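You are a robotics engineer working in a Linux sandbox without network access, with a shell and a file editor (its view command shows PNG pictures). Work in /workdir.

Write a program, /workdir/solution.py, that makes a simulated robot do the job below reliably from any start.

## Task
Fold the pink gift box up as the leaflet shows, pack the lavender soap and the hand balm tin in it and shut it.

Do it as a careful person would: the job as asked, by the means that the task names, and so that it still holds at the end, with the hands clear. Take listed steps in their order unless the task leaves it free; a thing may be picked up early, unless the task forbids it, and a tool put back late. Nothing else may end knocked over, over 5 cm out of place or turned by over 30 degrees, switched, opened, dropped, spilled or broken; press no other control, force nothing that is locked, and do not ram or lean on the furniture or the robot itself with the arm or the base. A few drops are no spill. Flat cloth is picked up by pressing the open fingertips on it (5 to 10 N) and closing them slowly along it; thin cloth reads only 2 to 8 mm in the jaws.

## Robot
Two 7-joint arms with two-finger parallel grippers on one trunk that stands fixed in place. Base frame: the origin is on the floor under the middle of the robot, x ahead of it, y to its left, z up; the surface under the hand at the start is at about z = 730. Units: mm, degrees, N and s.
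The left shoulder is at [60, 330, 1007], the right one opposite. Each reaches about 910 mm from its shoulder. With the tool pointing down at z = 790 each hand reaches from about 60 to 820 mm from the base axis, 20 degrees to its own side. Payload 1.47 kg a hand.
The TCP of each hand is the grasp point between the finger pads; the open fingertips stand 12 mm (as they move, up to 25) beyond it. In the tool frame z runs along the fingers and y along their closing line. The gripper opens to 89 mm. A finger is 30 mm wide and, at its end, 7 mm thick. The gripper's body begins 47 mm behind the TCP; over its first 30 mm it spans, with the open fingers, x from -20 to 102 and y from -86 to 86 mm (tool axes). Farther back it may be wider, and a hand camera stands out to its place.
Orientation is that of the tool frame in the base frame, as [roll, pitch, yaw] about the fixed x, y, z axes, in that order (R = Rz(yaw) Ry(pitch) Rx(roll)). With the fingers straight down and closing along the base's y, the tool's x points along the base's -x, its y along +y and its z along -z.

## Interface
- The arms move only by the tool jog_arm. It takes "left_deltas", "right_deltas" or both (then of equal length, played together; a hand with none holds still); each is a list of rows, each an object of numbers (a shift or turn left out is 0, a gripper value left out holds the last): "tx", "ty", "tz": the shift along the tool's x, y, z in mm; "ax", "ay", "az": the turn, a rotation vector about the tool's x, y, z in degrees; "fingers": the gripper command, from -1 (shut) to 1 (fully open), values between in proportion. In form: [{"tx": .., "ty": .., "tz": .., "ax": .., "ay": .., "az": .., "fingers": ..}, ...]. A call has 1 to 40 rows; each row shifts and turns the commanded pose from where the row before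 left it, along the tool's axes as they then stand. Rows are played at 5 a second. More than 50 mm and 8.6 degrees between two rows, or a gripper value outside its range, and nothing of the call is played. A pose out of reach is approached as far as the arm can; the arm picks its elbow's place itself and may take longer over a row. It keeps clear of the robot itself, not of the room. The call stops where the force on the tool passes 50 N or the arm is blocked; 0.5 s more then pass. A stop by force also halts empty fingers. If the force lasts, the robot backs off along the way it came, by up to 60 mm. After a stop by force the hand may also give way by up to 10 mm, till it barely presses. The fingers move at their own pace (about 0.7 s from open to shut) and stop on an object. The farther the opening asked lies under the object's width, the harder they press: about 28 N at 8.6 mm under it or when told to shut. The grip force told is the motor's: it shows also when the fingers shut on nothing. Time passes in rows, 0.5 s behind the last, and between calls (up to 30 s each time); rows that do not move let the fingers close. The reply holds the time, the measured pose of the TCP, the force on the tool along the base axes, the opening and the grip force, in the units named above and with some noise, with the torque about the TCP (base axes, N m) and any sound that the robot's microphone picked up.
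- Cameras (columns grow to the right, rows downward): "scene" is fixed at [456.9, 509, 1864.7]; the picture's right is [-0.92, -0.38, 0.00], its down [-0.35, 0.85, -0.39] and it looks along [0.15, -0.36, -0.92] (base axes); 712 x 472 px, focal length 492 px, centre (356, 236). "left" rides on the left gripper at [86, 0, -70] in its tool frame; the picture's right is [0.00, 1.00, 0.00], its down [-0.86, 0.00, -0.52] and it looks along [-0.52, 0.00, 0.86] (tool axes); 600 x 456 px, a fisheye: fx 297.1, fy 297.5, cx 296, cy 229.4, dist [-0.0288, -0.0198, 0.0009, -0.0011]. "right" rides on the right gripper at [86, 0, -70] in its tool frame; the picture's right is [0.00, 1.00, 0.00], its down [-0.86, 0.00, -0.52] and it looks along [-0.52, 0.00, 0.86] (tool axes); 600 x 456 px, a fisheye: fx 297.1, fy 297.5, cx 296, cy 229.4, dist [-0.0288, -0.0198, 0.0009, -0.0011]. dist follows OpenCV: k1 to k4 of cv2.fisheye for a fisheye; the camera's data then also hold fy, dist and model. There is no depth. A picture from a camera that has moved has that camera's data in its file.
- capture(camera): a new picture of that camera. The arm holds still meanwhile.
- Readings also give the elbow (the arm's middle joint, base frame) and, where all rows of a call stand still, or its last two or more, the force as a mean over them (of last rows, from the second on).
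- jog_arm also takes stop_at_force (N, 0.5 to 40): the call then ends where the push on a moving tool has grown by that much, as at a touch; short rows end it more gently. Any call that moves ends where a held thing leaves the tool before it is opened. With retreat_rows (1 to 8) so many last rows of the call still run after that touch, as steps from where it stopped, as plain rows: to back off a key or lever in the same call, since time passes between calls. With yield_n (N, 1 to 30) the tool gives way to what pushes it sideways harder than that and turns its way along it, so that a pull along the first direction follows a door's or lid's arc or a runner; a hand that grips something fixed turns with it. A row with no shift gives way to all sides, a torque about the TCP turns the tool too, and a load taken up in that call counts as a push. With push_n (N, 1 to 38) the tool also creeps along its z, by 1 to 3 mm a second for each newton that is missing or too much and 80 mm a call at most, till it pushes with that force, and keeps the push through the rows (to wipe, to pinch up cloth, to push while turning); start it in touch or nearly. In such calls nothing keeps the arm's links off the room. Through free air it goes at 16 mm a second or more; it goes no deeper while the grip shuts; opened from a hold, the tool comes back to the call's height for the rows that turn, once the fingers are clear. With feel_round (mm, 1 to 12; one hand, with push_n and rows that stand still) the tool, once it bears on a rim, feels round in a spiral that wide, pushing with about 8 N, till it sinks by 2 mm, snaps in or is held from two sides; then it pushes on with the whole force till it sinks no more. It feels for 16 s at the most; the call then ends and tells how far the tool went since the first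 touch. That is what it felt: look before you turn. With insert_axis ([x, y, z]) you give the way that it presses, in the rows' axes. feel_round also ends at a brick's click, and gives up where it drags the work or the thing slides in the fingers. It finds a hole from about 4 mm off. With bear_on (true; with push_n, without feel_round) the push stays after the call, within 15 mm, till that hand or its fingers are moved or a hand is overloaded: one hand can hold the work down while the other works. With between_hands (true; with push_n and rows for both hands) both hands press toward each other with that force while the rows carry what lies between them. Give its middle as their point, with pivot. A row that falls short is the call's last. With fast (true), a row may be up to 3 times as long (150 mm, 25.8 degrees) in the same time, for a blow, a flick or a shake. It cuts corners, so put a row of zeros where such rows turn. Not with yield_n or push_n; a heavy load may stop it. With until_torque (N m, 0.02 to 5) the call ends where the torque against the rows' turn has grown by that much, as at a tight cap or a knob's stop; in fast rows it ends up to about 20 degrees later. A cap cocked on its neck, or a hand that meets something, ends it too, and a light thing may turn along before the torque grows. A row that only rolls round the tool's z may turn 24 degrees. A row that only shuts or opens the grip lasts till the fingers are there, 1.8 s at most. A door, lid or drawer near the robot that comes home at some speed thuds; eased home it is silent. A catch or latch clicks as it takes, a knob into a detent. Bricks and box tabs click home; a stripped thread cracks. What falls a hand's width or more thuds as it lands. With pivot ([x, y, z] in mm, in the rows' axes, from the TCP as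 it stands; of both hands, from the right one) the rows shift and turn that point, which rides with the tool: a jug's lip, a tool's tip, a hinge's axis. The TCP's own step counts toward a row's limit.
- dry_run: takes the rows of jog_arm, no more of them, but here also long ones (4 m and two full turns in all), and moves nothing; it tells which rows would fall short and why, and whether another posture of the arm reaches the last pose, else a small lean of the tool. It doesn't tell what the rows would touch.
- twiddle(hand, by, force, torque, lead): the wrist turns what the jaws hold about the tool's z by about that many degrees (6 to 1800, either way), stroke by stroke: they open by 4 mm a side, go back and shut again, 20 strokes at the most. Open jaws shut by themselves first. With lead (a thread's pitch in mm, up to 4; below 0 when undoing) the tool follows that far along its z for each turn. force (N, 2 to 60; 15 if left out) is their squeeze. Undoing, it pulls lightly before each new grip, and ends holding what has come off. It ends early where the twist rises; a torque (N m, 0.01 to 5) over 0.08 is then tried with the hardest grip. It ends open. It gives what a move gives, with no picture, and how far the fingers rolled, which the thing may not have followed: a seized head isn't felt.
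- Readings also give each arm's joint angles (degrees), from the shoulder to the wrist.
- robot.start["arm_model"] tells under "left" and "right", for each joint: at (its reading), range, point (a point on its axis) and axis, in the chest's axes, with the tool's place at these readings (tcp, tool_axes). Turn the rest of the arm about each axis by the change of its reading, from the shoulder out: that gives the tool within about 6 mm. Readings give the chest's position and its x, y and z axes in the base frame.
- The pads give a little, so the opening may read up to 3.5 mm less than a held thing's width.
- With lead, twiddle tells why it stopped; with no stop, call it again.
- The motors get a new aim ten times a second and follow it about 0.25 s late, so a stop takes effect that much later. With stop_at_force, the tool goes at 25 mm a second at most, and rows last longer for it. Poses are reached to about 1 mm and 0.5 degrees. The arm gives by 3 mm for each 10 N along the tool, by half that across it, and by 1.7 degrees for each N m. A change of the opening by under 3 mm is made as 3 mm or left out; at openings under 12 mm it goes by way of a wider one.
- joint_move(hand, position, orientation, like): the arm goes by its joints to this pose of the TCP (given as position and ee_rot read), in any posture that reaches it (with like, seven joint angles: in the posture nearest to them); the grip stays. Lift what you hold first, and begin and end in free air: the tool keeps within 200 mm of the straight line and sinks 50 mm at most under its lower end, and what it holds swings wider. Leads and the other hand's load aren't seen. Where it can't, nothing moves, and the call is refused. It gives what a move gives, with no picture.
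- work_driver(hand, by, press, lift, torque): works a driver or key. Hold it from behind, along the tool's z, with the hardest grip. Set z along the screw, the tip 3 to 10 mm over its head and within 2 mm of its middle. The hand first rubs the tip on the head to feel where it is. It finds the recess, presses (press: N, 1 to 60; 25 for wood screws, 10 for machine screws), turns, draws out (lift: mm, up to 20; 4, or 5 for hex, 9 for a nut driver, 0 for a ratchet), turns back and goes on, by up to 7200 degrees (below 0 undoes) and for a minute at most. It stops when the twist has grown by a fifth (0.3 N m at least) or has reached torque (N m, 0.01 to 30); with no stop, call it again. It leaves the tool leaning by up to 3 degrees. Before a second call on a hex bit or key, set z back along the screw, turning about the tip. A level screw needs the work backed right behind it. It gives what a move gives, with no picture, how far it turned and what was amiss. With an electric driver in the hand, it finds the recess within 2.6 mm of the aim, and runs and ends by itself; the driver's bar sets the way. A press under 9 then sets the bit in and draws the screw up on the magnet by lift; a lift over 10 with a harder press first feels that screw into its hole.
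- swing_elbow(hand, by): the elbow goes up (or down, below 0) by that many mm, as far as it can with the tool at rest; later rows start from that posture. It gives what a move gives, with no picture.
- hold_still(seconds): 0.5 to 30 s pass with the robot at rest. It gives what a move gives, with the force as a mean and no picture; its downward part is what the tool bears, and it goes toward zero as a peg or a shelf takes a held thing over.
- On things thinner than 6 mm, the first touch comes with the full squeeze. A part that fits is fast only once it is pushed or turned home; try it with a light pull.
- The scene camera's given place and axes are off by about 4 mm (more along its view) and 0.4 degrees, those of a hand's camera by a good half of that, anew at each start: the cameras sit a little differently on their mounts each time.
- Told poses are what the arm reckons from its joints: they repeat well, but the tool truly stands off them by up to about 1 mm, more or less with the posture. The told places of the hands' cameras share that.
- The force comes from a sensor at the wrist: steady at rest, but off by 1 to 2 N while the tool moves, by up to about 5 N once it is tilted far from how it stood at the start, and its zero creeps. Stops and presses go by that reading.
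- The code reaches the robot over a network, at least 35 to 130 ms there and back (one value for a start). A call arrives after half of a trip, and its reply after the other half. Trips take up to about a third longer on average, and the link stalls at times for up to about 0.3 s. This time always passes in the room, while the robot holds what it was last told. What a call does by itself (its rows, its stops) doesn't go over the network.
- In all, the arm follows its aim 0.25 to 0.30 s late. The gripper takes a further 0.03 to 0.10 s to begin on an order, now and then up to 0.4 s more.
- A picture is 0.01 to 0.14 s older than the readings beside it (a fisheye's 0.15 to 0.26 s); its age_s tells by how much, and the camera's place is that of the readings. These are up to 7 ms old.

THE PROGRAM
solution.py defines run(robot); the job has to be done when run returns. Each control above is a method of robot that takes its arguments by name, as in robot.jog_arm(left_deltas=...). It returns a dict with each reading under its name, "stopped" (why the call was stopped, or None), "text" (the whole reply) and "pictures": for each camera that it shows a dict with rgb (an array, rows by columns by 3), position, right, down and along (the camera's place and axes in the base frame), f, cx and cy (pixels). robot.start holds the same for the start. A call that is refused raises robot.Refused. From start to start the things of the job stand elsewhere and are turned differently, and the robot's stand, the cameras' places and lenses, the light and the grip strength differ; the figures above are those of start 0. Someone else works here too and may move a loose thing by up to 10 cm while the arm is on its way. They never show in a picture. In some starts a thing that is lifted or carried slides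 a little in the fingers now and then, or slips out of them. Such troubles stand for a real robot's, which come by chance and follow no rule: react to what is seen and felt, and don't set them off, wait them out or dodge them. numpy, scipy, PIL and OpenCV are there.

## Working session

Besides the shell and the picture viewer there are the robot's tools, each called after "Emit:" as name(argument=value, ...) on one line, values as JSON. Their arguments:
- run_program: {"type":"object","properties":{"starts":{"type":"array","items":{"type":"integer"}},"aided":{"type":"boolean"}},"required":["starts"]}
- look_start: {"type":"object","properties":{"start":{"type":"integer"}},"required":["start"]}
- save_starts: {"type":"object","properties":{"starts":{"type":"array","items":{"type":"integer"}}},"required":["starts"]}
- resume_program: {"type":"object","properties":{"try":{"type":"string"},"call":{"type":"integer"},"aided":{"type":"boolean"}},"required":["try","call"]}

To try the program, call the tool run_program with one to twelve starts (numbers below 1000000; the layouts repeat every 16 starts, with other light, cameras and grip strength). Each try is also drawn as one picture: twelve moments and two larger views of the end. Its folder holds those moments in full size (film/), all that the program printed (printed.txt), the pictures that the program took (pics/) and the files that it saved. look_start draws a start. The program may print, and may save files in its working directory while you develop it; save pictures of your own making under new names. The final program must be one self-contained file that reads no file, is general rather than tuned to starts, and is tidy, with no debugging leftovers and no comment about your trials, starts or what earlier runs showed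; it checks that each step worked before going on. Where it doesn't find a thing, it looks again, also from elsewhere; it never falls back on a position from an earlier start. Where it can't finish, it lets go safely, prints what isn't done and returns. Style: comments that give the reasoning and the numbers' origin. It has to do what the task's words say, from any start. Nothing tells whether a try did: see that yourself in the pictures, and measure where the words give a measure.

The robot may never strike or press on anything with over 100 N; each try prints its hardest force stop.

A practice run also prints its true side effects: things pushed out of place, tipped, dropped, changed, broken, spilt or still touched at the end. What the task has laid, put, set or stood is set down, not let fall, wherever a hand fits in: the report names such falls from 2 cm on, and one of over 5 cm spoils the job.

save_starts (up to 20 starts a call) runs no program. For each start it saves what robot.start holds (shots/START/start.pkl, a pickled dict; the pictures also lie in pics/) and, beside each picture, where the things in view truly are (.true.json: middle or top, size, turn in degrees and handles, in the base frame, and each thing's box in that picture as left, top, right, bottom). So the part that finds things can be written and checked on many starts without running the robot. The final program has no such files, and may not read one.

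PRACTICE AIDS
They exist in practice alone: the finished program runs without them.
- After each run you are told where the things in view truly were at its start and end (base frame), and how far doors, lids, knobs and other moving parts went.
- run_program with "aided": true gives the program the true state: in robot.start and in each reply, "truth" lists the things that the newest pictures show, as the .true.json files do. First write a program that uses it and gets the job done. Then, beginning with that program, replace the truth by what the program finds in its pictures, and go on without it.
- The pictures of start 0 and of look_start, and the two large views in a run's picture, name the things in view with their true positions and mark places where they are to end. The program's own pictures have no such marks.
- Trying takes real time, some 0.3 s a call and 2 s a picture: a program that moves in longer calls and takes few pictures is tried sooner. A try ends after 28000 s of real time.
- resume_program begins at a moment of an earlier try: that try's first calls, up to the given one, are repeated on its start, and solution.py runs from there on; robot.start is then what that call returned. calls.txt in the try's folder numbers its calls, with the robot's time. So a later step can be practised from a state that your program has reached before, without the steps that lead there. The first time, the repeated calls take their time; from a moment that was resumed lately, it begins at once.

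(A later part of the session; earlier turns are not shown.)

```bash
cd /workdir; cat dev/sight.py
```

```text
# ------------------------------------------------------------------------------------------------------ the blank

def rectangle(u0, u1, v0, v1):
    return [(u0, v0), (u1, v0), (u1, v1), (u0, v1)]


def make_blank():
    """For each panel the one that it hangs on, the middle of that crease and its outline, measured on the flat blank.

    A crease goes by the name of its outer panel. Those that come in pairs are named with their side, the sign of v.
    """
    hinge, tuck = HALF_U + HEIGHT, HALF_U + HEIGHT + LID
    top, inner = HALF_V + HEIGHT, 152.7
    half_tuck = [(tuck, 74), (250, 74), (264, 68), (270, 54)]
    ear = [(53, EAR_V), (111, EAR_V), (109, 105), (94, 130.5), (53, 130.5)]
    panels = {"base": (None, None, rectangle(-HALF_U, HALF_U, -HALF_V, HALF_V)),
              "front": ("base", (-HALF_U, 0), rectangle(-HALF_U, -112, -EAR_V, EAR_V)),
              "back": ("base", (HALF_U, 0), rectangle(HALF_U, hinge, -EAR_V, EAR_V)),
              "lid": ("back", (hinge, 0), rectangle(hinge, tuck, -WING_V, WING_V)),
              "tuck": ("lid", (tuck, 0), [(u, -v) for u, v in half_tuck] + half_tuck[::-1])}
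    for side in (1, -1):
        for name, parent, crease, outline in (
                ("front ear", "front", EAR_V, [(-u, v) for u, v in ear]),
                ("back ear", "back", EAR_V, ear),
                ("wing", "lid", WING_V, [(116, WING_V), (210, WING_V), (190, 132), (158, 132), (140, 120), (125, 100)]),
                ("outer", "base", HALF_V, rectangle(-HALF_U, HALF_U, HALF_V, top)),
                ("top", ("outer", side), top, rectangle(-HALF_U, HALF_U, top, inner)),
                ("inner", ("top", side), inner, [(-49, inner), (49, inner), (46, 213), (-46, 213)])):
            panels[name, side] = parent, (0, side * crease), [(u, side * v) for u, v in outline]
    return panels


def trace(outline):
    """Points about 5 mm apart along a closed outline, and its direction at each."""
    points, along = [], []
    for a, b in zip(np.array(outline, float), np.roll(outline, -1, 0)):
        length = np.linalg.norm(b - a)
        n = max(1, round(length / 5))
        points += [a + (b - a) * k / n for k in range(n)]
        along += [(b - a) / length] * n
    return np.array(points), np.array(along)


BLANK = make_blank()
RIMS = {name: trace(outline) for name, (_, _, outline) in BLANK.items()}
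CUTS = np.cumsum([len(points) for points, _ in RIMS.values()])[:-1]  # where the list of `rim` changes panel


def rim(box, angles, ahead=0.0):
    """The outlines of all panels with the creases at these angles, each point moved `ahead` along its outline."""
    placed = {"base": (np.eye(3), CARD / 2 * UP)}
    for name, (parent, crease, _) in list(BLANK.items())[1:]:
        (R, t), middle = placed[parent], vec(*crease, 0)
        fold = turn(np.cross(middle / np.linalg.norm(middle), UP), angles[name])
        placed[name] = R @ fold, t + R @ (middle - fold @ middle)
    local = [(RIMS[name][0] + ahead * RIMS[name][1]) @ R[:, :2].T + t for name, (R, t) in placed.items()]
    return box.o + np.vstack(local) @ np.array([box.u, box.v, UP])


# --------------------------------------------------------------------------------------------------------- seeing

def sample(image, pixels, outside=0.0):
    return map_coordinates(image, [pixels[..., 1], pixels[..., 0]], order=1, cval=outside)


def normals(pixels, ahead):
    normal = (ahead - pixels)[:, ::-1] * (1, -1)
    return normal / (np.linalg.norm(normal, axis=1, keepdims=True) + 1e-9)


class View:
    """A hand camera's picture as maps of what its pixels show, from 1 (surely that) to -1 (surely not).

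    Colours are told by the logarithms of their channels' ratios, which the brightness leaves alone, and against the
    wood in the same picture, which has the same colour cast. Each limit lies between the two colours that it
    parts. Dark pixels count as 0: they are the fingers, or lie outside the lens.
    """

    def __init__(self, picture, h, mounts):
        self.hand, self.mounts = h, mounts
        self.origin = vec(*picture["position"])
        self.axes = vec(picture["right"], picture["down"], picture["along"])
        self.focal, self.centre = vec(picture["f"], picture["fy"]), vec(picture["cx"], picture["cy"])
        self.dist = picture["dist"]
        r, g, b = cv2.GaussianBlur(np.float32(picture["rgb"]) + 8, (0, 0), 0.7).transpose(2, 0, 1)
        red, yellow, lit = np.log(r / g), np.log(g / b), np.float32(np.maximum(r, g) > 50)
        woody = (yellow > 0.16) & (red > 0.03) & (red < yellow + 0.05) & (r > 110)
        wood_red, wood_yellow = np.median([red[woody], yellow[woody]], 1) if woody.sum() > 500 else (0.18, 0.35)
        tint = red - yellow - (wood_red - wood_yellow)
        # Shaded wood has a little of the card's tint, so card must be either strongly tinted or bright.
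        card = np.minimum((tint - 0.11) / 0.06, np.maximum((tint - 0.28) / 0.06, (r - 205) / 30))
        lilac = np.minimum(0.25 * (wood_red + wood_yellow) - 0.045 - red - yellow, 0.03 - yellow)
        self.lit, self.pink, self.white = lit, tint * g, np.minimum(g, b)
        self.card = np.clip(card, -1, 1) * lit
        self.wood = np.float32((tint < 0.11) & (yellow > 0.12) & (red > 0) & (r > 80))
        self.shows = {SOAP: np.clip(np.minimum(lilac / 0.03, (b - 100) / 30), -1, 1) * lit,
                      TIN: np.clip(np.log(g / np.maximum(r, b)) / 0.08, -1, 1) * lit}

    def project(self, points, mount=None):
        """Pixels of points by the fisheye model. A mount is the camera's shift and turn from its given place."""
        mount = self.mounts[self.hand] if mount is None else mount
        p = ((points - self.origin) @ self.axes.T - mount[:3]) @ turn(mount[3:], 1)
        off = np.hypot(p[..., 0], p[..., 1]) + 1e-9
        theta = np.minimum(np.arctan2(off, p[..., 2]), 1.5)
        radius = theta * np.polyval([*self.dist[::-1], 1], theta ** 2)
        return p[..., :2] * (radius / off)[..., None] * self.focal + self.centre

    def silhouette(self, pixels):
        """The panels filled in, at twice the picture's resolution."""
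        canvas = np.zeros(np.multiply(self.card.shape, 2), np.uint8)
        for outline in np.split(pixels, CUTS):
            cv2.fillPoly(canvas, [np.int32(np.round(outline * 16))], 1, shift=3)
        return canvas

    def match_edges(self, box, angles, reach):
        """Seeks the card's edge up to `reach` pixels across the model's silhouette.

        Gives the indices of the rim's points on that silhouette, their outward normals, the pixels at which the
        pink drops most, and whether it drops by more than the grain there.
        """
        pixels = self.project(rim(box, angles))
        normal = normals(pixels, self.project(rim(box, angles, 1.0)))
        canvas = np.float32(self.silhouette(pixels))
        sign = np.round(sample(canvas, 2 * (pixels - normal), 1) - sample(canvas, 2 * (pixels + normal), 1))
        normal *= sign[:, None]
        clear = (sample(canvas, 2 * (pixels + 4 * normal), 1) < 0.5) & (sample(canvas, 2 * (pixels - 3 * normal)) > 0.5)
        lit = np.minimum(sample(self.lit, pixels - 4 * normal), sample(self.lit, pixels + 4 * normal)) > 0.5
        index = np.flatnonzero(clear & lit)
        steps = np.arange(-reach - 3, reach + 3.1, 0.5)
        line = pixels[index, None] + steps[:, None] * normal[index, None]
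        card, pink, steps = sample(self.card, line), sample(self.pink, line), steps[6:-6]
        drop = np.maximum(pink[:, 4:-8] - pink[:, 8:-4], 0) * ((card[:, :-12] > 0.3) & (card[:, 12:] < -0.3))
        peak = steps[np.argmax(drop / (1 + np.abs(steps) / reach), 1)]
        weight = drop ** 2 * (np.abs(steps - peak[:, None]) <= 1)
        offset = weight @ steps / (weight.sum(1) + 1e-9)
        return index, normal[index], pixels[index] + offset[:, None] * normal[index], drop.max(1, initial=0) > 8


def fit(views, box, angles, creases=(), hands=()):
    """Fits the box's frame, these creases' angles and these hands' camera mounts to the card's edges.

    Gives the frame, all angles, and as quality the share of the silhouette that lies on an edge to 1.5 pixels.
    """
    def unpack(x):
        mounts = dict(zip(hands, x[3 + len(creases):].reshape(-1, 6)))
        return Frame(*x[:3]), {**angles, **dict(zip(creases, x[3:]))}, mounts

    def misses(x):
        frame, bends, mounts = unpack(x)
        points = rim(frame, bends)
        return np.concatenate([((view.project(points[index], mounts.get(view.hand)) - edge) * normal).sum(1)[found]
                               for view, (index, normal, edge, found) in zip(views, matches)])

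    # What the pictures leave open stays near its first value; the mounts are stated to be off by about this spread.
    x = prior = np.r_[box.o[:2], box.yaw, [angles[name] for name in creases], np.zeros(6 * len(hands))]
    spread = np.r_[100, 100, 30, [10] * len(creases), ([2.5] * 3 + [0.25] * 3) * len(hands)]
    for reach in (14, 8, 5, 3, 3):
        matches = [view.match_edges(*unpack(x)[:2], reach) for view in views]
        miss, step = misses(x), np.zeros(len(x))
        slope = np.transpose([(misses(x + 0.01 * unit) - miss) / 0.01 for unit in np.eye(len(x))])
        for _ in range(6):  # Cauchy weights silence false edges; neighbours err together, so each counts as +-3 px
            weighted = slope.T / 9 / (1 + ((miss + slope @ step) / (reach / 4)) ** 2)
            pull = weighted @ miss + (x - prior) / spread ** 2
            step = -np.linalg.solve(weighted @ slope + np.diag(spread ** -2.0), pull)
        x = x + step
        for view in views:
            view.mounts.update(unpack(x)[2])
    return *unpack(x)[:2], np.sum(np.abs(misses(x)) < 1.5) / max(60, sum(len(match[0]) for match in matches))


def search(views, angles, around, reach):
    """The frame within `reach` of a place at which most of the panels' area falls on pink: coarsely, then finely."""
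    points = np.vstack([0.85 * p[::6] + 0.15 * p.mean(0) for p in np.split(rim(Frame(0, 0, 0), angles), CUTS)])
    pinks = [cv2.GaussianBlur(np.clip(view.pink / 40 - 1, -1, 1) * view.lit, (0, 0), 3) for view in views]
    box = Frame(*around[:2], 0)
    for steps, turns in ((range(-reach, reach + 1, 16), range(-180, 180, 10)), (range(-16, 17, 4), range(-8, 9, 2))):
        shifts = np.array([(box.o[0] + x, box.o[1] + y, 0) for x in steps for y in steps])
        scores = [sum(sample(pink, view.project(shifts[:, None] + points @ turn(UP, box.yaw + t).T)).sum(1)
                      for view, pink in zip(views, pinks)) for t in turns]
        k, i = np.unravel_index(np.argmax(scores), np.shape(scores))
        box = Frame(*shifts[i, :2], box.yaw + turns[k])
    return box


def cover(views, box, angles):
    """The pixels of card that the model covers, less those of anything else."""
    return sum(np.sum(view.silhouette(view.project(rim(box, angles)))[::2, ::2] * view.card) for view in views)


def white_edge(views, box, angles, ear):
    """How well a thin white line, the card's cut edge, shows along the upper half of an ear."""
    upper = np.all(np.abs(RIMS[ear][0]) > (HALF_U + 25, EAR_V + CARD), 1)
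    points, ahead = (np.split(rim(box, angles, d), CUTS)[list(BLANK).index(ear)][upper] for d in (0, 1))
    score = 0
    for view in views:
        pixels = view.project(points)
        line = pixels + np.arange(-5, 6)[:, None, None] * normals(pixels, view.project(ahead))
        white = np.log(sample(view.white, line) + 1)
        ridge = white[4:7].max(0) - np.maximum(white[:4].min(0), white[7:].min(0))
        score += np.mean(np.clip(ridge, 0, 0.3) * (sample(view.card, line[[0, -1]]).max(0) > 0))
    return score


def measure(views, box, angles, creases):
    """As `fit`, but these creases may stand at any angle, so each is first tried through its range.

    An ear has only more card behind it and is told by its white edge. Standing walls always give a little, so they
    are fitted too. A camera close to the box makes too much of the model's small faults and is left out of the fit.
    """
    ears = [name for name in creases if name[0] in EARS]
    walls = [name for name in ("front", "back") if angles[name] > 45 and name not in creases]
    far = [view for view in views if np.linalg.norm(view.origin - box.o) > 250]
    box, angles, _ = fit(far, box, angles, walls)
    for name in creases:
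        tries = [angles] + [{**angles, name: angle} for angle in range(-16, 111, 2 if name in ears else 6)]
        scores = [white_edge(views, box, bent, name) if name in ears else cover(views, box, bent) for bent in tries]
        angles = tries[np.argmax(scores)]
    return fit(far, box, angles, walls + [name for name in creases if name not in ears])


def find_edge(views):
    """The x at which the wood begins, or None. The robot stands square to the table."""
    xs = np.arange(200.0, 620.0)
    grid = np.stack(np.meshgrid(xs, np.arange(-300, 301, 10), TABLE, indexing="ij"), -1)[:, :, 0]
    wood = np.mean([sample(view.wood, view.project(grid)) for view in views], (0, 2))
    step = np.convolve(wood, np.repeat([1, -1], 6) / 6, "same")[6:-6]
    return xs[6 + np.argmax(step)] if step.max() > 0.15 else None


def find_thing(views, name, around, reach, floor=TABLE, least=0.62):
    """A frame along the soap or the tin, if it lies within `reach` (in x, in y) of a place; else None.

    Each picture is redrawn as a ground plan, which marks where both the thing's foot and its top would have its
    colour. The match is 1 where that fills the footprint and leaves a ring round it empty, 0 on a plain surface and
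    up to about 0.5 on a patch of another size, hence `least`.
    """
    length, width, height = SIZE[name]
    cell = 1 if max(reach) < 200 else 2
    xs, ys = (np.arange(middle - r - 50, middle + r + 50, cell) for middle, r in zip(around, reach))
    grid = np.stack(np.meshgrid(xs, ys, floor, indexing="ij"), -1)[:, :, 0]
    plans = [np.float32(np.minimum(*(sample(view.shows[name], view.project(grid + z * UP)) for z in (4, height - 2))))
             for view in views]
    dx, dy = np.meshgrid(*[np.arange(-52, 53, cell)] * 2, indexing="ij")
    corner, yaws = (8, range(-90, 90, 3 * cell)) if name == SOAP else (width / 2, [0])
    best, place = least, None
    for yaw in yaws:
        along = np.maximum(np.abs(dx * cos(yaw) + dy * sin(yaw)) - length / 2 + corner, 0)
        across = np.maximum(np.abs(dy * cos(yaw) - dx * sin(yaw)) - width / 2 + corner, 0)
        beyond = np.hypot(along, across) - corner
        inside, ring = (beyond < 0) & (beyond > -15), (beyond >= 0) & (beyond < 9)  # the middle bears lettering
        for plan in plans:
            match = cv2.filter2D(plan, -1, np.float32(inside / inside.sum() - ring / ring.sum()) / 2)
            i, j = np.unravel_index(np.argmax(match), match.shape)
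            if match[i, j] > best:
                best, place = match[i, j], Frame(xs[i], ys[j], yaw, floor)
    return place
```

```bash
cd /workdir; cat dev/steps.py
```

```text
# ---------------------------------------------------------------------------------------------------- plain moves

def lookout(h, target, bearing, low):
    """The pose in which a hand's camera looks at a place on the table, from 400 mm up or, if `low`, from the side.

    The hands keep to their own sides and are staggered in x, so that no wall is edge-on to both cameras. `bearing`
    turns the hand about its line of sight.
    """
    target = vec(*target[:2], TABLE)
    eye = target + vec(15 + 45 * SIDE[h], (320 if low else 170) * SIDE[h], 230 if low else 400)
    while True:
        z = (target - eye) / np.linalg.norm(target - eye)
        y = np.cross(z, swung(X, Y, bearing * SIDE[h]))
        y /= np.linalg.norm(y)
        R = np.c_[np.cross(y, z), y, z] @ turn(Y, 20)  # of the camera's 31 degrees, to look past the fingers
        p = eye - R @ CAMERA
        arm = p - 270 * R[:, 2] - SHOULDER[h]  # to the wrist, which reaches a good 590 mm
        if np.linalg.norm(arm) < 590:
            return p, R
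        eye[:2] -= 10 * arm[:2] / np.linalg.norm(arm[:2])


def aloft(h, p):
    """The place within easy reach that is nearest to 280 mm over p. The open lid stands 220 mm high."""
    shoulder = vec(*SHOULDER[h][:2], TABLE + 280)
    arm = vec(*p[:2], TABLE + 280) - shoulder
    return shoulder + arm * min(1, 570 / np.linalg.norm(arm))


def is_low(rig, h):
    return rig.p[h][2] < TABLE + 250


def rise(rig, h):
    if is_low(rig, h):
        p, R = rig.p[h], rig.R[h]
        rig.path(h, [(vec(*p[:2], max(p[2], TABLE + 150)), R), (aloft(h, p), R)])


def stand_by(rig, h, target, bearing=0.0, low=False):
    p, R = lookout(h, target, bearing, low)
    if np.linalg.norm(rig.p[h] - p) > 30 or np.abs(rig.R[h] - R).max() > 0.1:
        rise(rig, h)
        rig.swing_to(h, p, R)


def come_over(rig, h, p, R):
    rise(rig, h)
    rig.swing_to(h, aloft(h, p), R)


def land(rig, h):
    rig.tare(h)
    if not rig.feel(h, -25 * UP):
        raise Trouble(f"there is nothing under the {h} hand")


def press(rig, hands, newtons):
    """Lands the shut fingertips and presses straight down. Each correction stays within what the arm gives."""
    for h in hands:
        land(rig, h)
    rig.holding.update(dict.fromkeys(hands, PRESSING))
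    for _ in range(10):
        miss = {h: rig.force(h) - newtons * UP for h in hands}
        if all(np.linalg.norm(miss[h][:2]) < 3.5 and abs(miss[h][2]) < 2 for h in hands):
            break
        rig.play({h: [(rig.p[h] + np.clip(miss[h] / (4, 4, 2.5), -3.5, 3.5), rig.R[h])] for h in hands})


def let_go(rig, h):
    rig.holding.pop(h, None)
    rig.by(h, 40 * UP)


# ------------------------------------------------------------------------------------------------- moving the box

def plan_drag(box, goal, edge):
    """The blank's frames on its way toward `goal`, and the track of each hand's fingertips on it.

    A fingertip sits well inside a panel, stays on the table and within reach, and leaves the other hand 150 mm.
    Fingertips far apart turn the blank best. Where no pair can go all the way, a part of it is planned.
    """
    spots = [(u, v) for u in (-85, 0, 82, 180, 245) for v in (-55, 0, 55)]
    spots += [(u, side * v) for u, v in ((0, 118), (0, 185), (-75, 105), (75, 105), (172, 108)) for side in (1, -1)]
    best, plan = -np.inf, None
    for share in (1, 0.7, 0.4, 0.2):
        way = box.way_to(goal, wrap(goal.yaw - box.yaw), share)
        tracks = [np.array([frame.at(*spot, 0) for frame in way]) for spot in spots]
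        tracks = [track for track in tracks if track[:, 0].min() > edge + 22]
        within = {h: [track for track in tracks if np.hypot(*(track - SHOULDER[h]).T[:2]).max() < 685] for h in HANDS}
        for left, right in product(within["left"], within["right"]):
            apart = (left - right)[:, 1].min()
            merit = min(np.linalg.norm(left[0] - right[0]), 280) + 100 * share + 0.1 * apart
            if apart > 150 and merit > best:
                best, plan = merit, (way, {"left": left, "right": right})
    if plan is None:
        raise Trouble("the blank is out of the hands' reach")
    return plan


def drag(rig, way, tracks, confirm):
    """Slides the flat blank under both hands' fingertips, which grip it better than the table does.

    Here and below, `confirm` makes sure at the last moment that the box still lies where it was seen.
    """
    R = tool(swung(X, Y, (way[0].yaw - way[-1].yaw) / 2))
    rig.play({h: [(tracks[h][0] + 150 * UP, R, SHUT)] for h in HANDS})
    confirm()
    rig.play({h: [tip_at(tracks[h][0] + 10 * UP, R)] for h in HANDS})
    press(rig, HANDS, 10)
    turns = [turn(UP, frame.yaw - way[0].yaw) @ R for frame in way]
    rig.play({h: [(vec(*p[:2], rig.p[h][2]), R) for p, R in zip(tracks[h], turns)] for h in HANDS}, step=12, swing=4)
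    rig.play({h: [(rig.p[h] + 15 * UP, rig.R[h])] for h in HANDS}, step=5)
    rig.holding.clear()


def take_front(rig, h, box, v, R, slant, confirm):
    """Grips the upper half of the front wall, which leans out by `slant` degrees, at v."""
    p, R = tip_at(box.at(-HALF_U - 34 * sin(slant), v, 34), turn(box.v, -slant) @ R)
    come_over(rig, h, p - 110 * R[:, 2], R)
    rig.go(h, p - 110 * R[:, 2], R, jaws(52))
    confirm()
    rig.ease(h, p)
    rig.grip(h, SHUT)
    if not 1 < rig.opening(h) < 4:
        raise Trouble("the front wall is not in the jaws")
    rig.holding[h] = WALL


def carry(rig, h, box, goal):
    """Slides the held box to `goal`, barely lifted. A half turn goes anticlockwise, where the wrist has room for it."""
    spin, grip, R = wrap(goal.yaw - box.yaw - 90) + 90, box.of(rig.p[h]), rig.R[h]
    way = [(frame.at(*grip) + 1.5 * UP, turn(UP, frame.yaw - box.yaw) @ R) for frame in box.way_to(goal, spin)]
    rig.path(h, way + [shifted(way[-1], -1.5 * UP)], step=15, swing=5)


def tip_up(rig, h, box, side, angle):
    """Lifts one side of the held box, about the base's opposite edge."""
    pivot, T = box.at(0, -side * HALF_V, 0), turn(box.u, side * angle)
    rig.go(h, pivot + T @ (rig.p[h] - pivot), T @ rig.R[h], step=8, swing=3)


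def release(rig, h, box):
    """Leaves the front wall, opening little and leaning away, so that no knuckle hooks a folded wing."""
    along = rig.R[h][:, 2]
    tip, away = rig.p[h] + TIP * along, turn(box.v, -8) @ rig.R[h]
    rig.grip(h, jaws(14))
    rig.holding.pop(h, None)
    way = [tip_at(tip - out * box.u - back * along, away) for out, back in ((2, 0), (4, 70), (40, 85))]
    rig.path(h, way, step=20)


# -------------------------------------------------------------------------------------------------------- folding

def behind(crease, out, camera, angle, radius, lean):
    """The pose with the shut fingertips against a wall's outside, `radius` from its crease, when it stands at `angle`.

    The hand leans outward to get under the wall, but no further than leaves its knuckles clear of the table.
    """
    point = crease + CARD / 2 * UP + radius * swung(out, UP, angle) + CARD / 2 * swung(out, UP, angle - 90)
    return nail_at(point, tool(camera, out, lean), -out)


def hold_down(rig, spot, R, start, height, confirm):
    """The left hand pins the blank at `spot` while the right one comes to 50 mm over its `start` pose."""
    come_over(rig, "right", *start)
    rig.play({"left": [(*tip_at(spot + (height - 25) * UP, R), SHUT)], "right": [(*shifted(start, height * UP), SHUT)]})
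    confirm()
    rig.play({"left": [tip_at(spot + 15 * UP, R)], "right": [shifted(start, 50 * UP)]})
    press(rig, ["left"], 15)
    rig.tare("right")


def overfold(rig, h, arc):
    """Bends a wall on till its ears or the lid bear on other card with 6 N, and lets its crease set there."""
    for angle in range(143, 161, 3):
        rig.go(h, *arc(angle))
        if rig.force(h)[2] > 6:
            break
    rig.dwell(h, 7.2)
    return angle


def fold_front(rig, box, confirm):
    """Raises the front wall, which overhangs the table's edge, while the base is held down."""
    h, wall = "right", (box.at(-HALF_U, -35, 0), -box.u, box.v)  # beside the thumb notch

    def arc(angle):
        return behind(*wall, angle, np.interp(angle, (40, 100), (54, 45)), np.interp(angle, (90, 150), (45, 28)))

    start = behind(*wall, -9, HEIGHT + 23, 45)
    hold_down(rig, box.at(35, 40, 0), tool(box.u, box.v, 40), start, 120, confirm)
    rig.path(h, [start, behind(*wall, -14, 55, 45)], step=15)
    rig.path(h, [arc(angle) for angle in range(-10, 141, 6)], step=8)
    top = overfold(rig, h, arc)
    rig.path(h, [arc(angle) for angle in range(top, 65, -8)] + [shifted(arc(70), -20 * box.u)])
    let_go(rig, "left")


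def fold_back(rig, box, confirm):
    """Raises the back wall by the overhanging tuck flap, whose end lies 219 mm from the wall's crease.

    Once wall and lid stand, the fingertips slide down to the wall itself, so that the lid's hinge stays straight.
    The lid sweeps over the whole base, so it is a side wall's end that is held down.
    """
    h, wall = "right", (box.at(HALF_U, 30, 0), box.u, -box.v)

    def arc(angle, most=np.inf):
        radius = np.interp(angle, (0, 40, 55, 70, 82, 95), (210, 202, 190, 170, 120, 48))
        return behind(*wall, angle, min(radius, most), np.interp(angle, (0, 30, 70, 95, 150), (38, 55, 58, 48, 28)))

    start = behind(*wall, -3, 235, 35)
    hold_down(rig, box.at(0, -162, 0), tool(-box.u, -box.v, 30), start, 180, confirm)
    rig.path(h, [start, arc(-5)], step=10)
    rig.path(h, [arc(angle) for angle in range(-1, 141, 3)], step=15)
    way = [arc(angle, 48) for angle in np.linspace(overfold(rig, h, arc), 70, 11)]
    rig.path(h, way + [shifted(way[-1], 50 * box.u)])
    let_go(rig, "left")


def flap_way(crease, out, inward, R, keys):
    """Poses by keys of (along, depth, opening): the inner pad ends so far beyond a flap's crease and so far inward."""
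    return [pad_at(crease + along * out + depth * inward, R, inward, opening) for along, depth, opening in keys]


def sideways(out):
    """Axes of a hand that reaches in from the side `out`, its camera on top, as flat as the table allows."""
    return tool(-out, out, 62)


def fold_ear(rig, h, box, side, end):
    """Folds the ear at the front (`end` -1) or the back (1) in.

    It is first hooked round by its tip and low down: a push higher up tilts the wall, and the ear's foot jams on the
    card under it. Then the fingers straddle wall and ear and close to 15 mm, which bends it to about 150 degrees.
    """
    out, inward = side * box.v, -end * box.u
    crease = box.at(end * (HALF_U + 1), side * EAR_V, 26)
    slant, across = swung(out, inward, 35), swung(out, inward, 125)
    hook = [(*tip_at(crease + 47 * swung(out, inward, angle) - 23 * slant - 13 * across - 7 * UP, sideways(slant)), SHUT)
            for angle in (-28, *range(-14, 57, 10))]  # the ear, 47 mm long, ends on the finger's back
    R = turn(box.v, -12 if end > 0 else 0) @ sideways(out)  # at the back the camera has to clear the lid's wing
    around = flap_way(crease, out, inward, R, [(70, 29, 36), (20, 28, 36), (0, 29, 36), (-14, 27, 34), (-17, 20, 24)])
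    rig.path(h, [shifted(hook[0], 55 * out + 40 * UP), hook[0]])
    rig.path(h, hook[1:], step=8)
    rig.path(h, around[1:], step=8)
    rig.path(h, flap_way(crease, out, inward, R, [(-17, 12.5, 15)] * 15))  # 3 s
    rig.path(h, around[::-1], step=8)


def raise_side(rig, h, box, side):
    """Lifts a side wall's strip, 127 mm long, to 70 degrees. The other hand tips the box to let the fingers under it."""
    wall = box.at(-6, side * HALF_V, 0), side * box.v, -box.u
    start = behind(*wall, 6, 150, 46)
    rig.go(h, *shifted(start, 80 * UP), SHUT)
    if rig.opening(h) > 2:
        raise Trouble("the fingers have not shut")
    rig.go(h, *start)
    tip_up(rig, OTHER[h], box, side, 9)
    rig.path(h, [behind(*wall, 7, 112, 46), behind(*wall, 12, 112, 50)], step=10)
    tip_up(rig, OTHER[h], box, side, -9)
    way = [behind(*wall, angle, 108, np.interp(angle, (12, 35), (50, 62))) for angle in range(15, 71, 5)]
    rig.path(h, way, step=12)


def roll_side(rig, h, box, side, creased):
    """Rolls the raised strip over the ears: one finger backs the outer wall, the other leads the inner one round.

    A strip that is `creased` already has sprung half open. It is caught between the fingers from outside.
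    """
    out, top = side * box.v, box.at(-6, side * HALF_V, HEIGHT + 1)

    def pose(angle, lever, opening, lean):
        """The inner pad ends `lever` from the wall's top, at `angle` from upright. A long lever spares the ears."""
        return pad_at(top + lever * swung(UP, -out, angle), tool(-box.u, out, lean), -out, opening)

    keys = [(-48, 54, 0, 62), (-25, 46, 50, 62), (10, 46, 56, 62), (45, 48, 56, 55), (70, 48, 56, 43),
            (90, 47, 55, 30), (110, 46, 49, 20), (135, 45, 35, 10), (155, 44, 21, 4), (166, 44, 12.5, 0)]
    if creased:
        keys = [(62, 52, 70, 47)] + keys[4:]
        outside = shifted(pose(*keys[0]), 90 * out)
        rig.path(h, [shifted(outside, 60 * UP), outside])
        rig.by(h, -90 * out, step=8)
    for start, end in zip(keys, keys[1:]):
        rig.path(h, [pose(*key) for key in np.linspace(start, end, 5)[1:]], step=10)
    rig.go(h, *pose(173, 44, 7, 0)[:2])
    # The finished wall is 6.4 mm thick. On the last 10 degrees its tab scrapes the floor and lifts it, which the
    # pads' friction may hinder; a new grip lets it rise.
    for _ in range(5):
        rig.grip(h, SHUT)
        thickness = rig.opening(h)
        rig.grip(h, jaws(max(thickness + 6, 22)))
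        if not 8 < thickness < 20:
            break
    rig.by(h, 70 * UP)
    if not 4 < thickness <= 8:
        raise Trouble(f"the double wall is {thickness} mm thick in the jaws")


def press_tab(rig, h, box, side, confirm):
    """Presses on a side wall's top, from a hand that leans clear of the wing. Its tab clicks home at about 10 N."""
    out = side * box.v
    R = tool(-out, out, 15)
    come_over(rig, h, box.o + 130 * out, R)
    rig.go(h, *tip_at(box.at(-8, side * 130, 200), R), SHUT)
    confirm()
    rig.ease(h, tip_at(box.at(-8, side * (HALF_V - 10), HEIGHT + 14), R)[0])
    press(rig, [h], 14)
    let_go(rig, h)
    rig.by(h, 80 * out)


def crease_tuck(rig, h, box, side):
    """Takes the tuck flap from the side and turns it about its crease.

    It goes to 115 degrees only, and keeps about 62: its spring against the front wall is what holds the lid shut.
    """
    out, crease = side * box.v, box.at(HALF_U, 0, CARD / 2 + HEIGHT + LID)
    p, R = tip_at(crease + 48 * out + 27 * UP, tool(-out, out, 65))

    def arc(angles):
        return [(crease + turn(box.v, -angle) @ (p - crease), turn(box.v, -angle) @ R) for angle in angles]

    rig.path(h, [(p + 90 * out + 10 * UP, R, jaws(60)), (p, R)])
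    rig.grip(h, SHUT)
    if not 1 < rig.opening(h) < 4:
        raise Trouble("the tuck flap is not in the jaws")
    rig.path(h, arc(range(3, 116, 7)), step=10)
    rig.dwell(h, 2)
    rig.path(h, arc(range(110, 60, -8)))
    rig.grip(h, jaws(24))
    rig.by(h, 90 * out)


def fold_wing(rig, h, box, side):
    """Sweeps a wing of the upright lid forward from behind, and pinches it against the lid as an ear is pinched."""
    out = side * box.v
    wing = box.at(HALF_U + 1, side * WING_V, HEIGHT + LID / 2), out, -box.u, sideways(out)
    way = flap_way(*wing, [(38, -30, 0), (38, 0, 0), (32, 24, 32), (20, 38, 48), (0, 36, 46), (-14, 28, 38),
                           (-19, 19, 24)])
    rig.path(h, [shifted(way[0], 70 * out + 30 * UP), way[0]])
    rig.path(h, way[1:], step=8)
    rig.path(h, flap_way(*wing, [(-21, 10, 12.5)] * 18))  # 3.6 s
    rig.path(h, flap_way(*wing, [(-19, 20, 26), (-14, 30, 40), (20, 34, 46), (80, 34, 46)]), step=8)


def shut_lid(rig, h, box, angle_now, confirm):
    """Brings the lid down with the fingers astride the tuck flap's crease, then pushes it home by its middle.

    The front finger keeps the flap bent to about 115 degrees, so that its end passes 10 mm inside the front wall.
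    """
    R, gap = tool(SIDE[h] * Y), 46

    def front_pad(angle, radius, key):
        point = box.at(HALF_U, 0, CARD / 2 + HEIGHT) + radius * swung(UP, -box.u, angle)
        return flap_way(point, UP, -box.u, R, [key])[0]

    def astride(angle, tuck):
        """Lid and flap form a roof, on which the fingertips rest where it is as wide as their gap."""
        back, front = np.tan(np.radians([angle, 180 - angle - tuck]))
        depth = (gap + 0.5) / (back + front)
        return front_pad(angle, LID, (-depth - 2.6, depth * front, gap))  # 2.6 mm more for the arm's give

    way = [front_pad(0, LID, key) for key in ((12, 34, gap), (-3, 36, gap))] if angle_now < 15 else []
    for angle, tuck in ((8, 100), (20, 104), (32, 108), (42, 113), (48, 116), (54, 116), (58, 116), (62, 114)):
        if angle > angle_now - 8:
            way.append(astride(angle, tuck))
    for angle, opening in ((66, gap), (71, 52), (78, 52), (84, 58), (92, 58)):  # the front finger clears the wall
        way.append(front_pad(angle, LID / 2, (-1.8, opening + 1.5, opening)))
    come_over(rig, h, way[0][0], R)
    rig.go(h, way[0][0] + 73 * UP, R, jaws(gap if angle_now < 15 else 75))
    confirm()
    rig.tare(h)
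    rig.ease(h, way[0][0])
    for pose in way:
        rig.go(h, *pose, step=5)
        if np.linalg.norm(rig.force(h)) > 12:  # bending and friction take 5 N
            raise Trouble("the lid is jammed")
    rig.dwell(h, 8)
    rig.by(h, 40 * UP, step=5)


# -------------------------------------------------------------------------------------------- the soap and the tin

def grasp(name, place):
    """The pose that holds a thing across its width, down to half its height. The lean keeps the hand off the lid."""
    _, width, height = SIZE[name]
    return tip_at(place.at(0, 0, height / 2), tool(place.u, place.u, 10), width)


def berth(box, v):
    """The place on the box's floor at v, with the thing pointing away from the lid."""
    return Frame(*box.at(1, v, 0)[:2], wrap(box.yaw + 180), TABLE + CARD)


def pick(rig, h, name, place, play):
    """Comes down with `play` on either side of the thing, and closes in two steps so as not to knock it away."""
    width = SIZE[name][1]
    p, R = grasp(name, place)
    rig.go(h, p + 100 * UP, R, jaws(width + 2 * play))
    rig.ease(h, p)
    rig.grip(h, jaws(width + 8))
    rig.grip(h, jaws(width - 5))
    if abs(rig.opening(h) - width) > 3.5:
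        raise Trouble(f"the {name} is not in the jaws")
    rig.holding[h] = name


def set_down(rig, h, height, play, aside=0.0):
    """Lowers the held thing from about `height` till it stands, and opens by `play` a side while moving `aside`."""
    rig.feel(h, -(height + 4) * UP, force=3.0)
    width = SIZE[rig.holding.pop(h)][1]
    rig.go(h, rig.p[h] + 0.8 * UP + aside, rig.R[h], jaws(width + 2 * play))
    rig.dwell(h, 0.4)
    rig.by(h, 50 * UP, step=25)


def park(rig, h, place):
    """Carries the held thing low over the table, where a slip does it no harm."""
    way = [(rig.p[h], rig.R[h]), grasp(rig.holding[h], place)]
    rig.path(h, [shifted(pose, 12 * UP) for pose in way], step=25)
    set_down(rig, h, 12, 10)


def enter_box(rig, h, box, p, R, fingers):
    come_over(rig, h, p - 40 * box.u, R)
    rig.go(h, p + 130 * UP - 30 * box.u, R, fingers)


def leave_box(rig, h, box):
    p, R = vec(*rig.p[h][:2], TABLE + 145) - 15 * box.u, rig.R[h]
    rig.path(h, [(p, R), (p - 170 * SIDE[h] * box.v - 5 * box.u + 10 * UP, R)], step=25)


def set_down_in_box(rig, h, box, height, v):
    """The knuckles are close to a side wall here, so the hand opens little and toward the middle."""
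    set_down(rig, h, height, 3.5, -2 * np.sign(v) * box.v)
    leave_box(rig, h, box)


def pack(rig, h, box, v):
    """Carries the held thing low to the box's side, lifts it just over the wall and sets it down at v."""
    name, side = rig.holding[h], np.sign(box.of(rig.p[h])[1])
    p, R = grasp(name, berth(box, v))
    beside, over = p + (165 * side - v) * box.v - 20 * box.u, (HEIGHT + 12) * UP
    way = [(beside + 12 * UP, R), (beside + over, R), (p + over - 8 * box.u, R)]
    rig.path(h, [(rig.p[h] + 12 * UP, rig.R[h]), *way, (p + (HEIGHT + 6) * UP, R)], step=35)
    if rig.feel(h, -45 * UP, force=3.0, step=5.0):
        rig.path(h, way[::-1], step=25)
        raise Trouble(f"the {name} met the box's rim")
    set_down_in_box(rig, h, box, HEIGHT + 6 - 45, v)


def nudge(rig, h, box, place, goal):
    """Slides a thing along the box's floor, with the fingertips on its top."""
    spin = np.clip(wrap(goal.yaw - place.yaw, 180), -30, 30)
    first, last = (turn(UP, angle) @ tool(-box.u, -box.u, 10) for angle in (-spin / 2, spin / 2))
    p, _ = tip_at(place.o + 30 * UP, first)
    enter_box(rig, h, box, p, first, SHUT)
    rig.ease(h, p + 50 * UP)
    rig.ease(h, p)
    press(rig, [h], 4)
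    rig.go(h, vec(*tip_at(goal.o, last)[0][:2], rig.p[h][2]), last, step=4, swing=3)
    let_go(rig, h)
    leave_box(rig, h, box)


def lay_again(rig, h, box, name, place, v):
    """Takes a thing up from the box's floor and sets it down at v."""
    enter_box(rig, h, box, *grasp(name, place), jaws(60))
    pick(rig, h, name, place, 7)
    rig.path(h, [shifted(grasp(name, frame), 15 * UP) for frame in (place, berth(box, v))], step=8)
    set_down_in_box(rig, h, box, 15, v)
```

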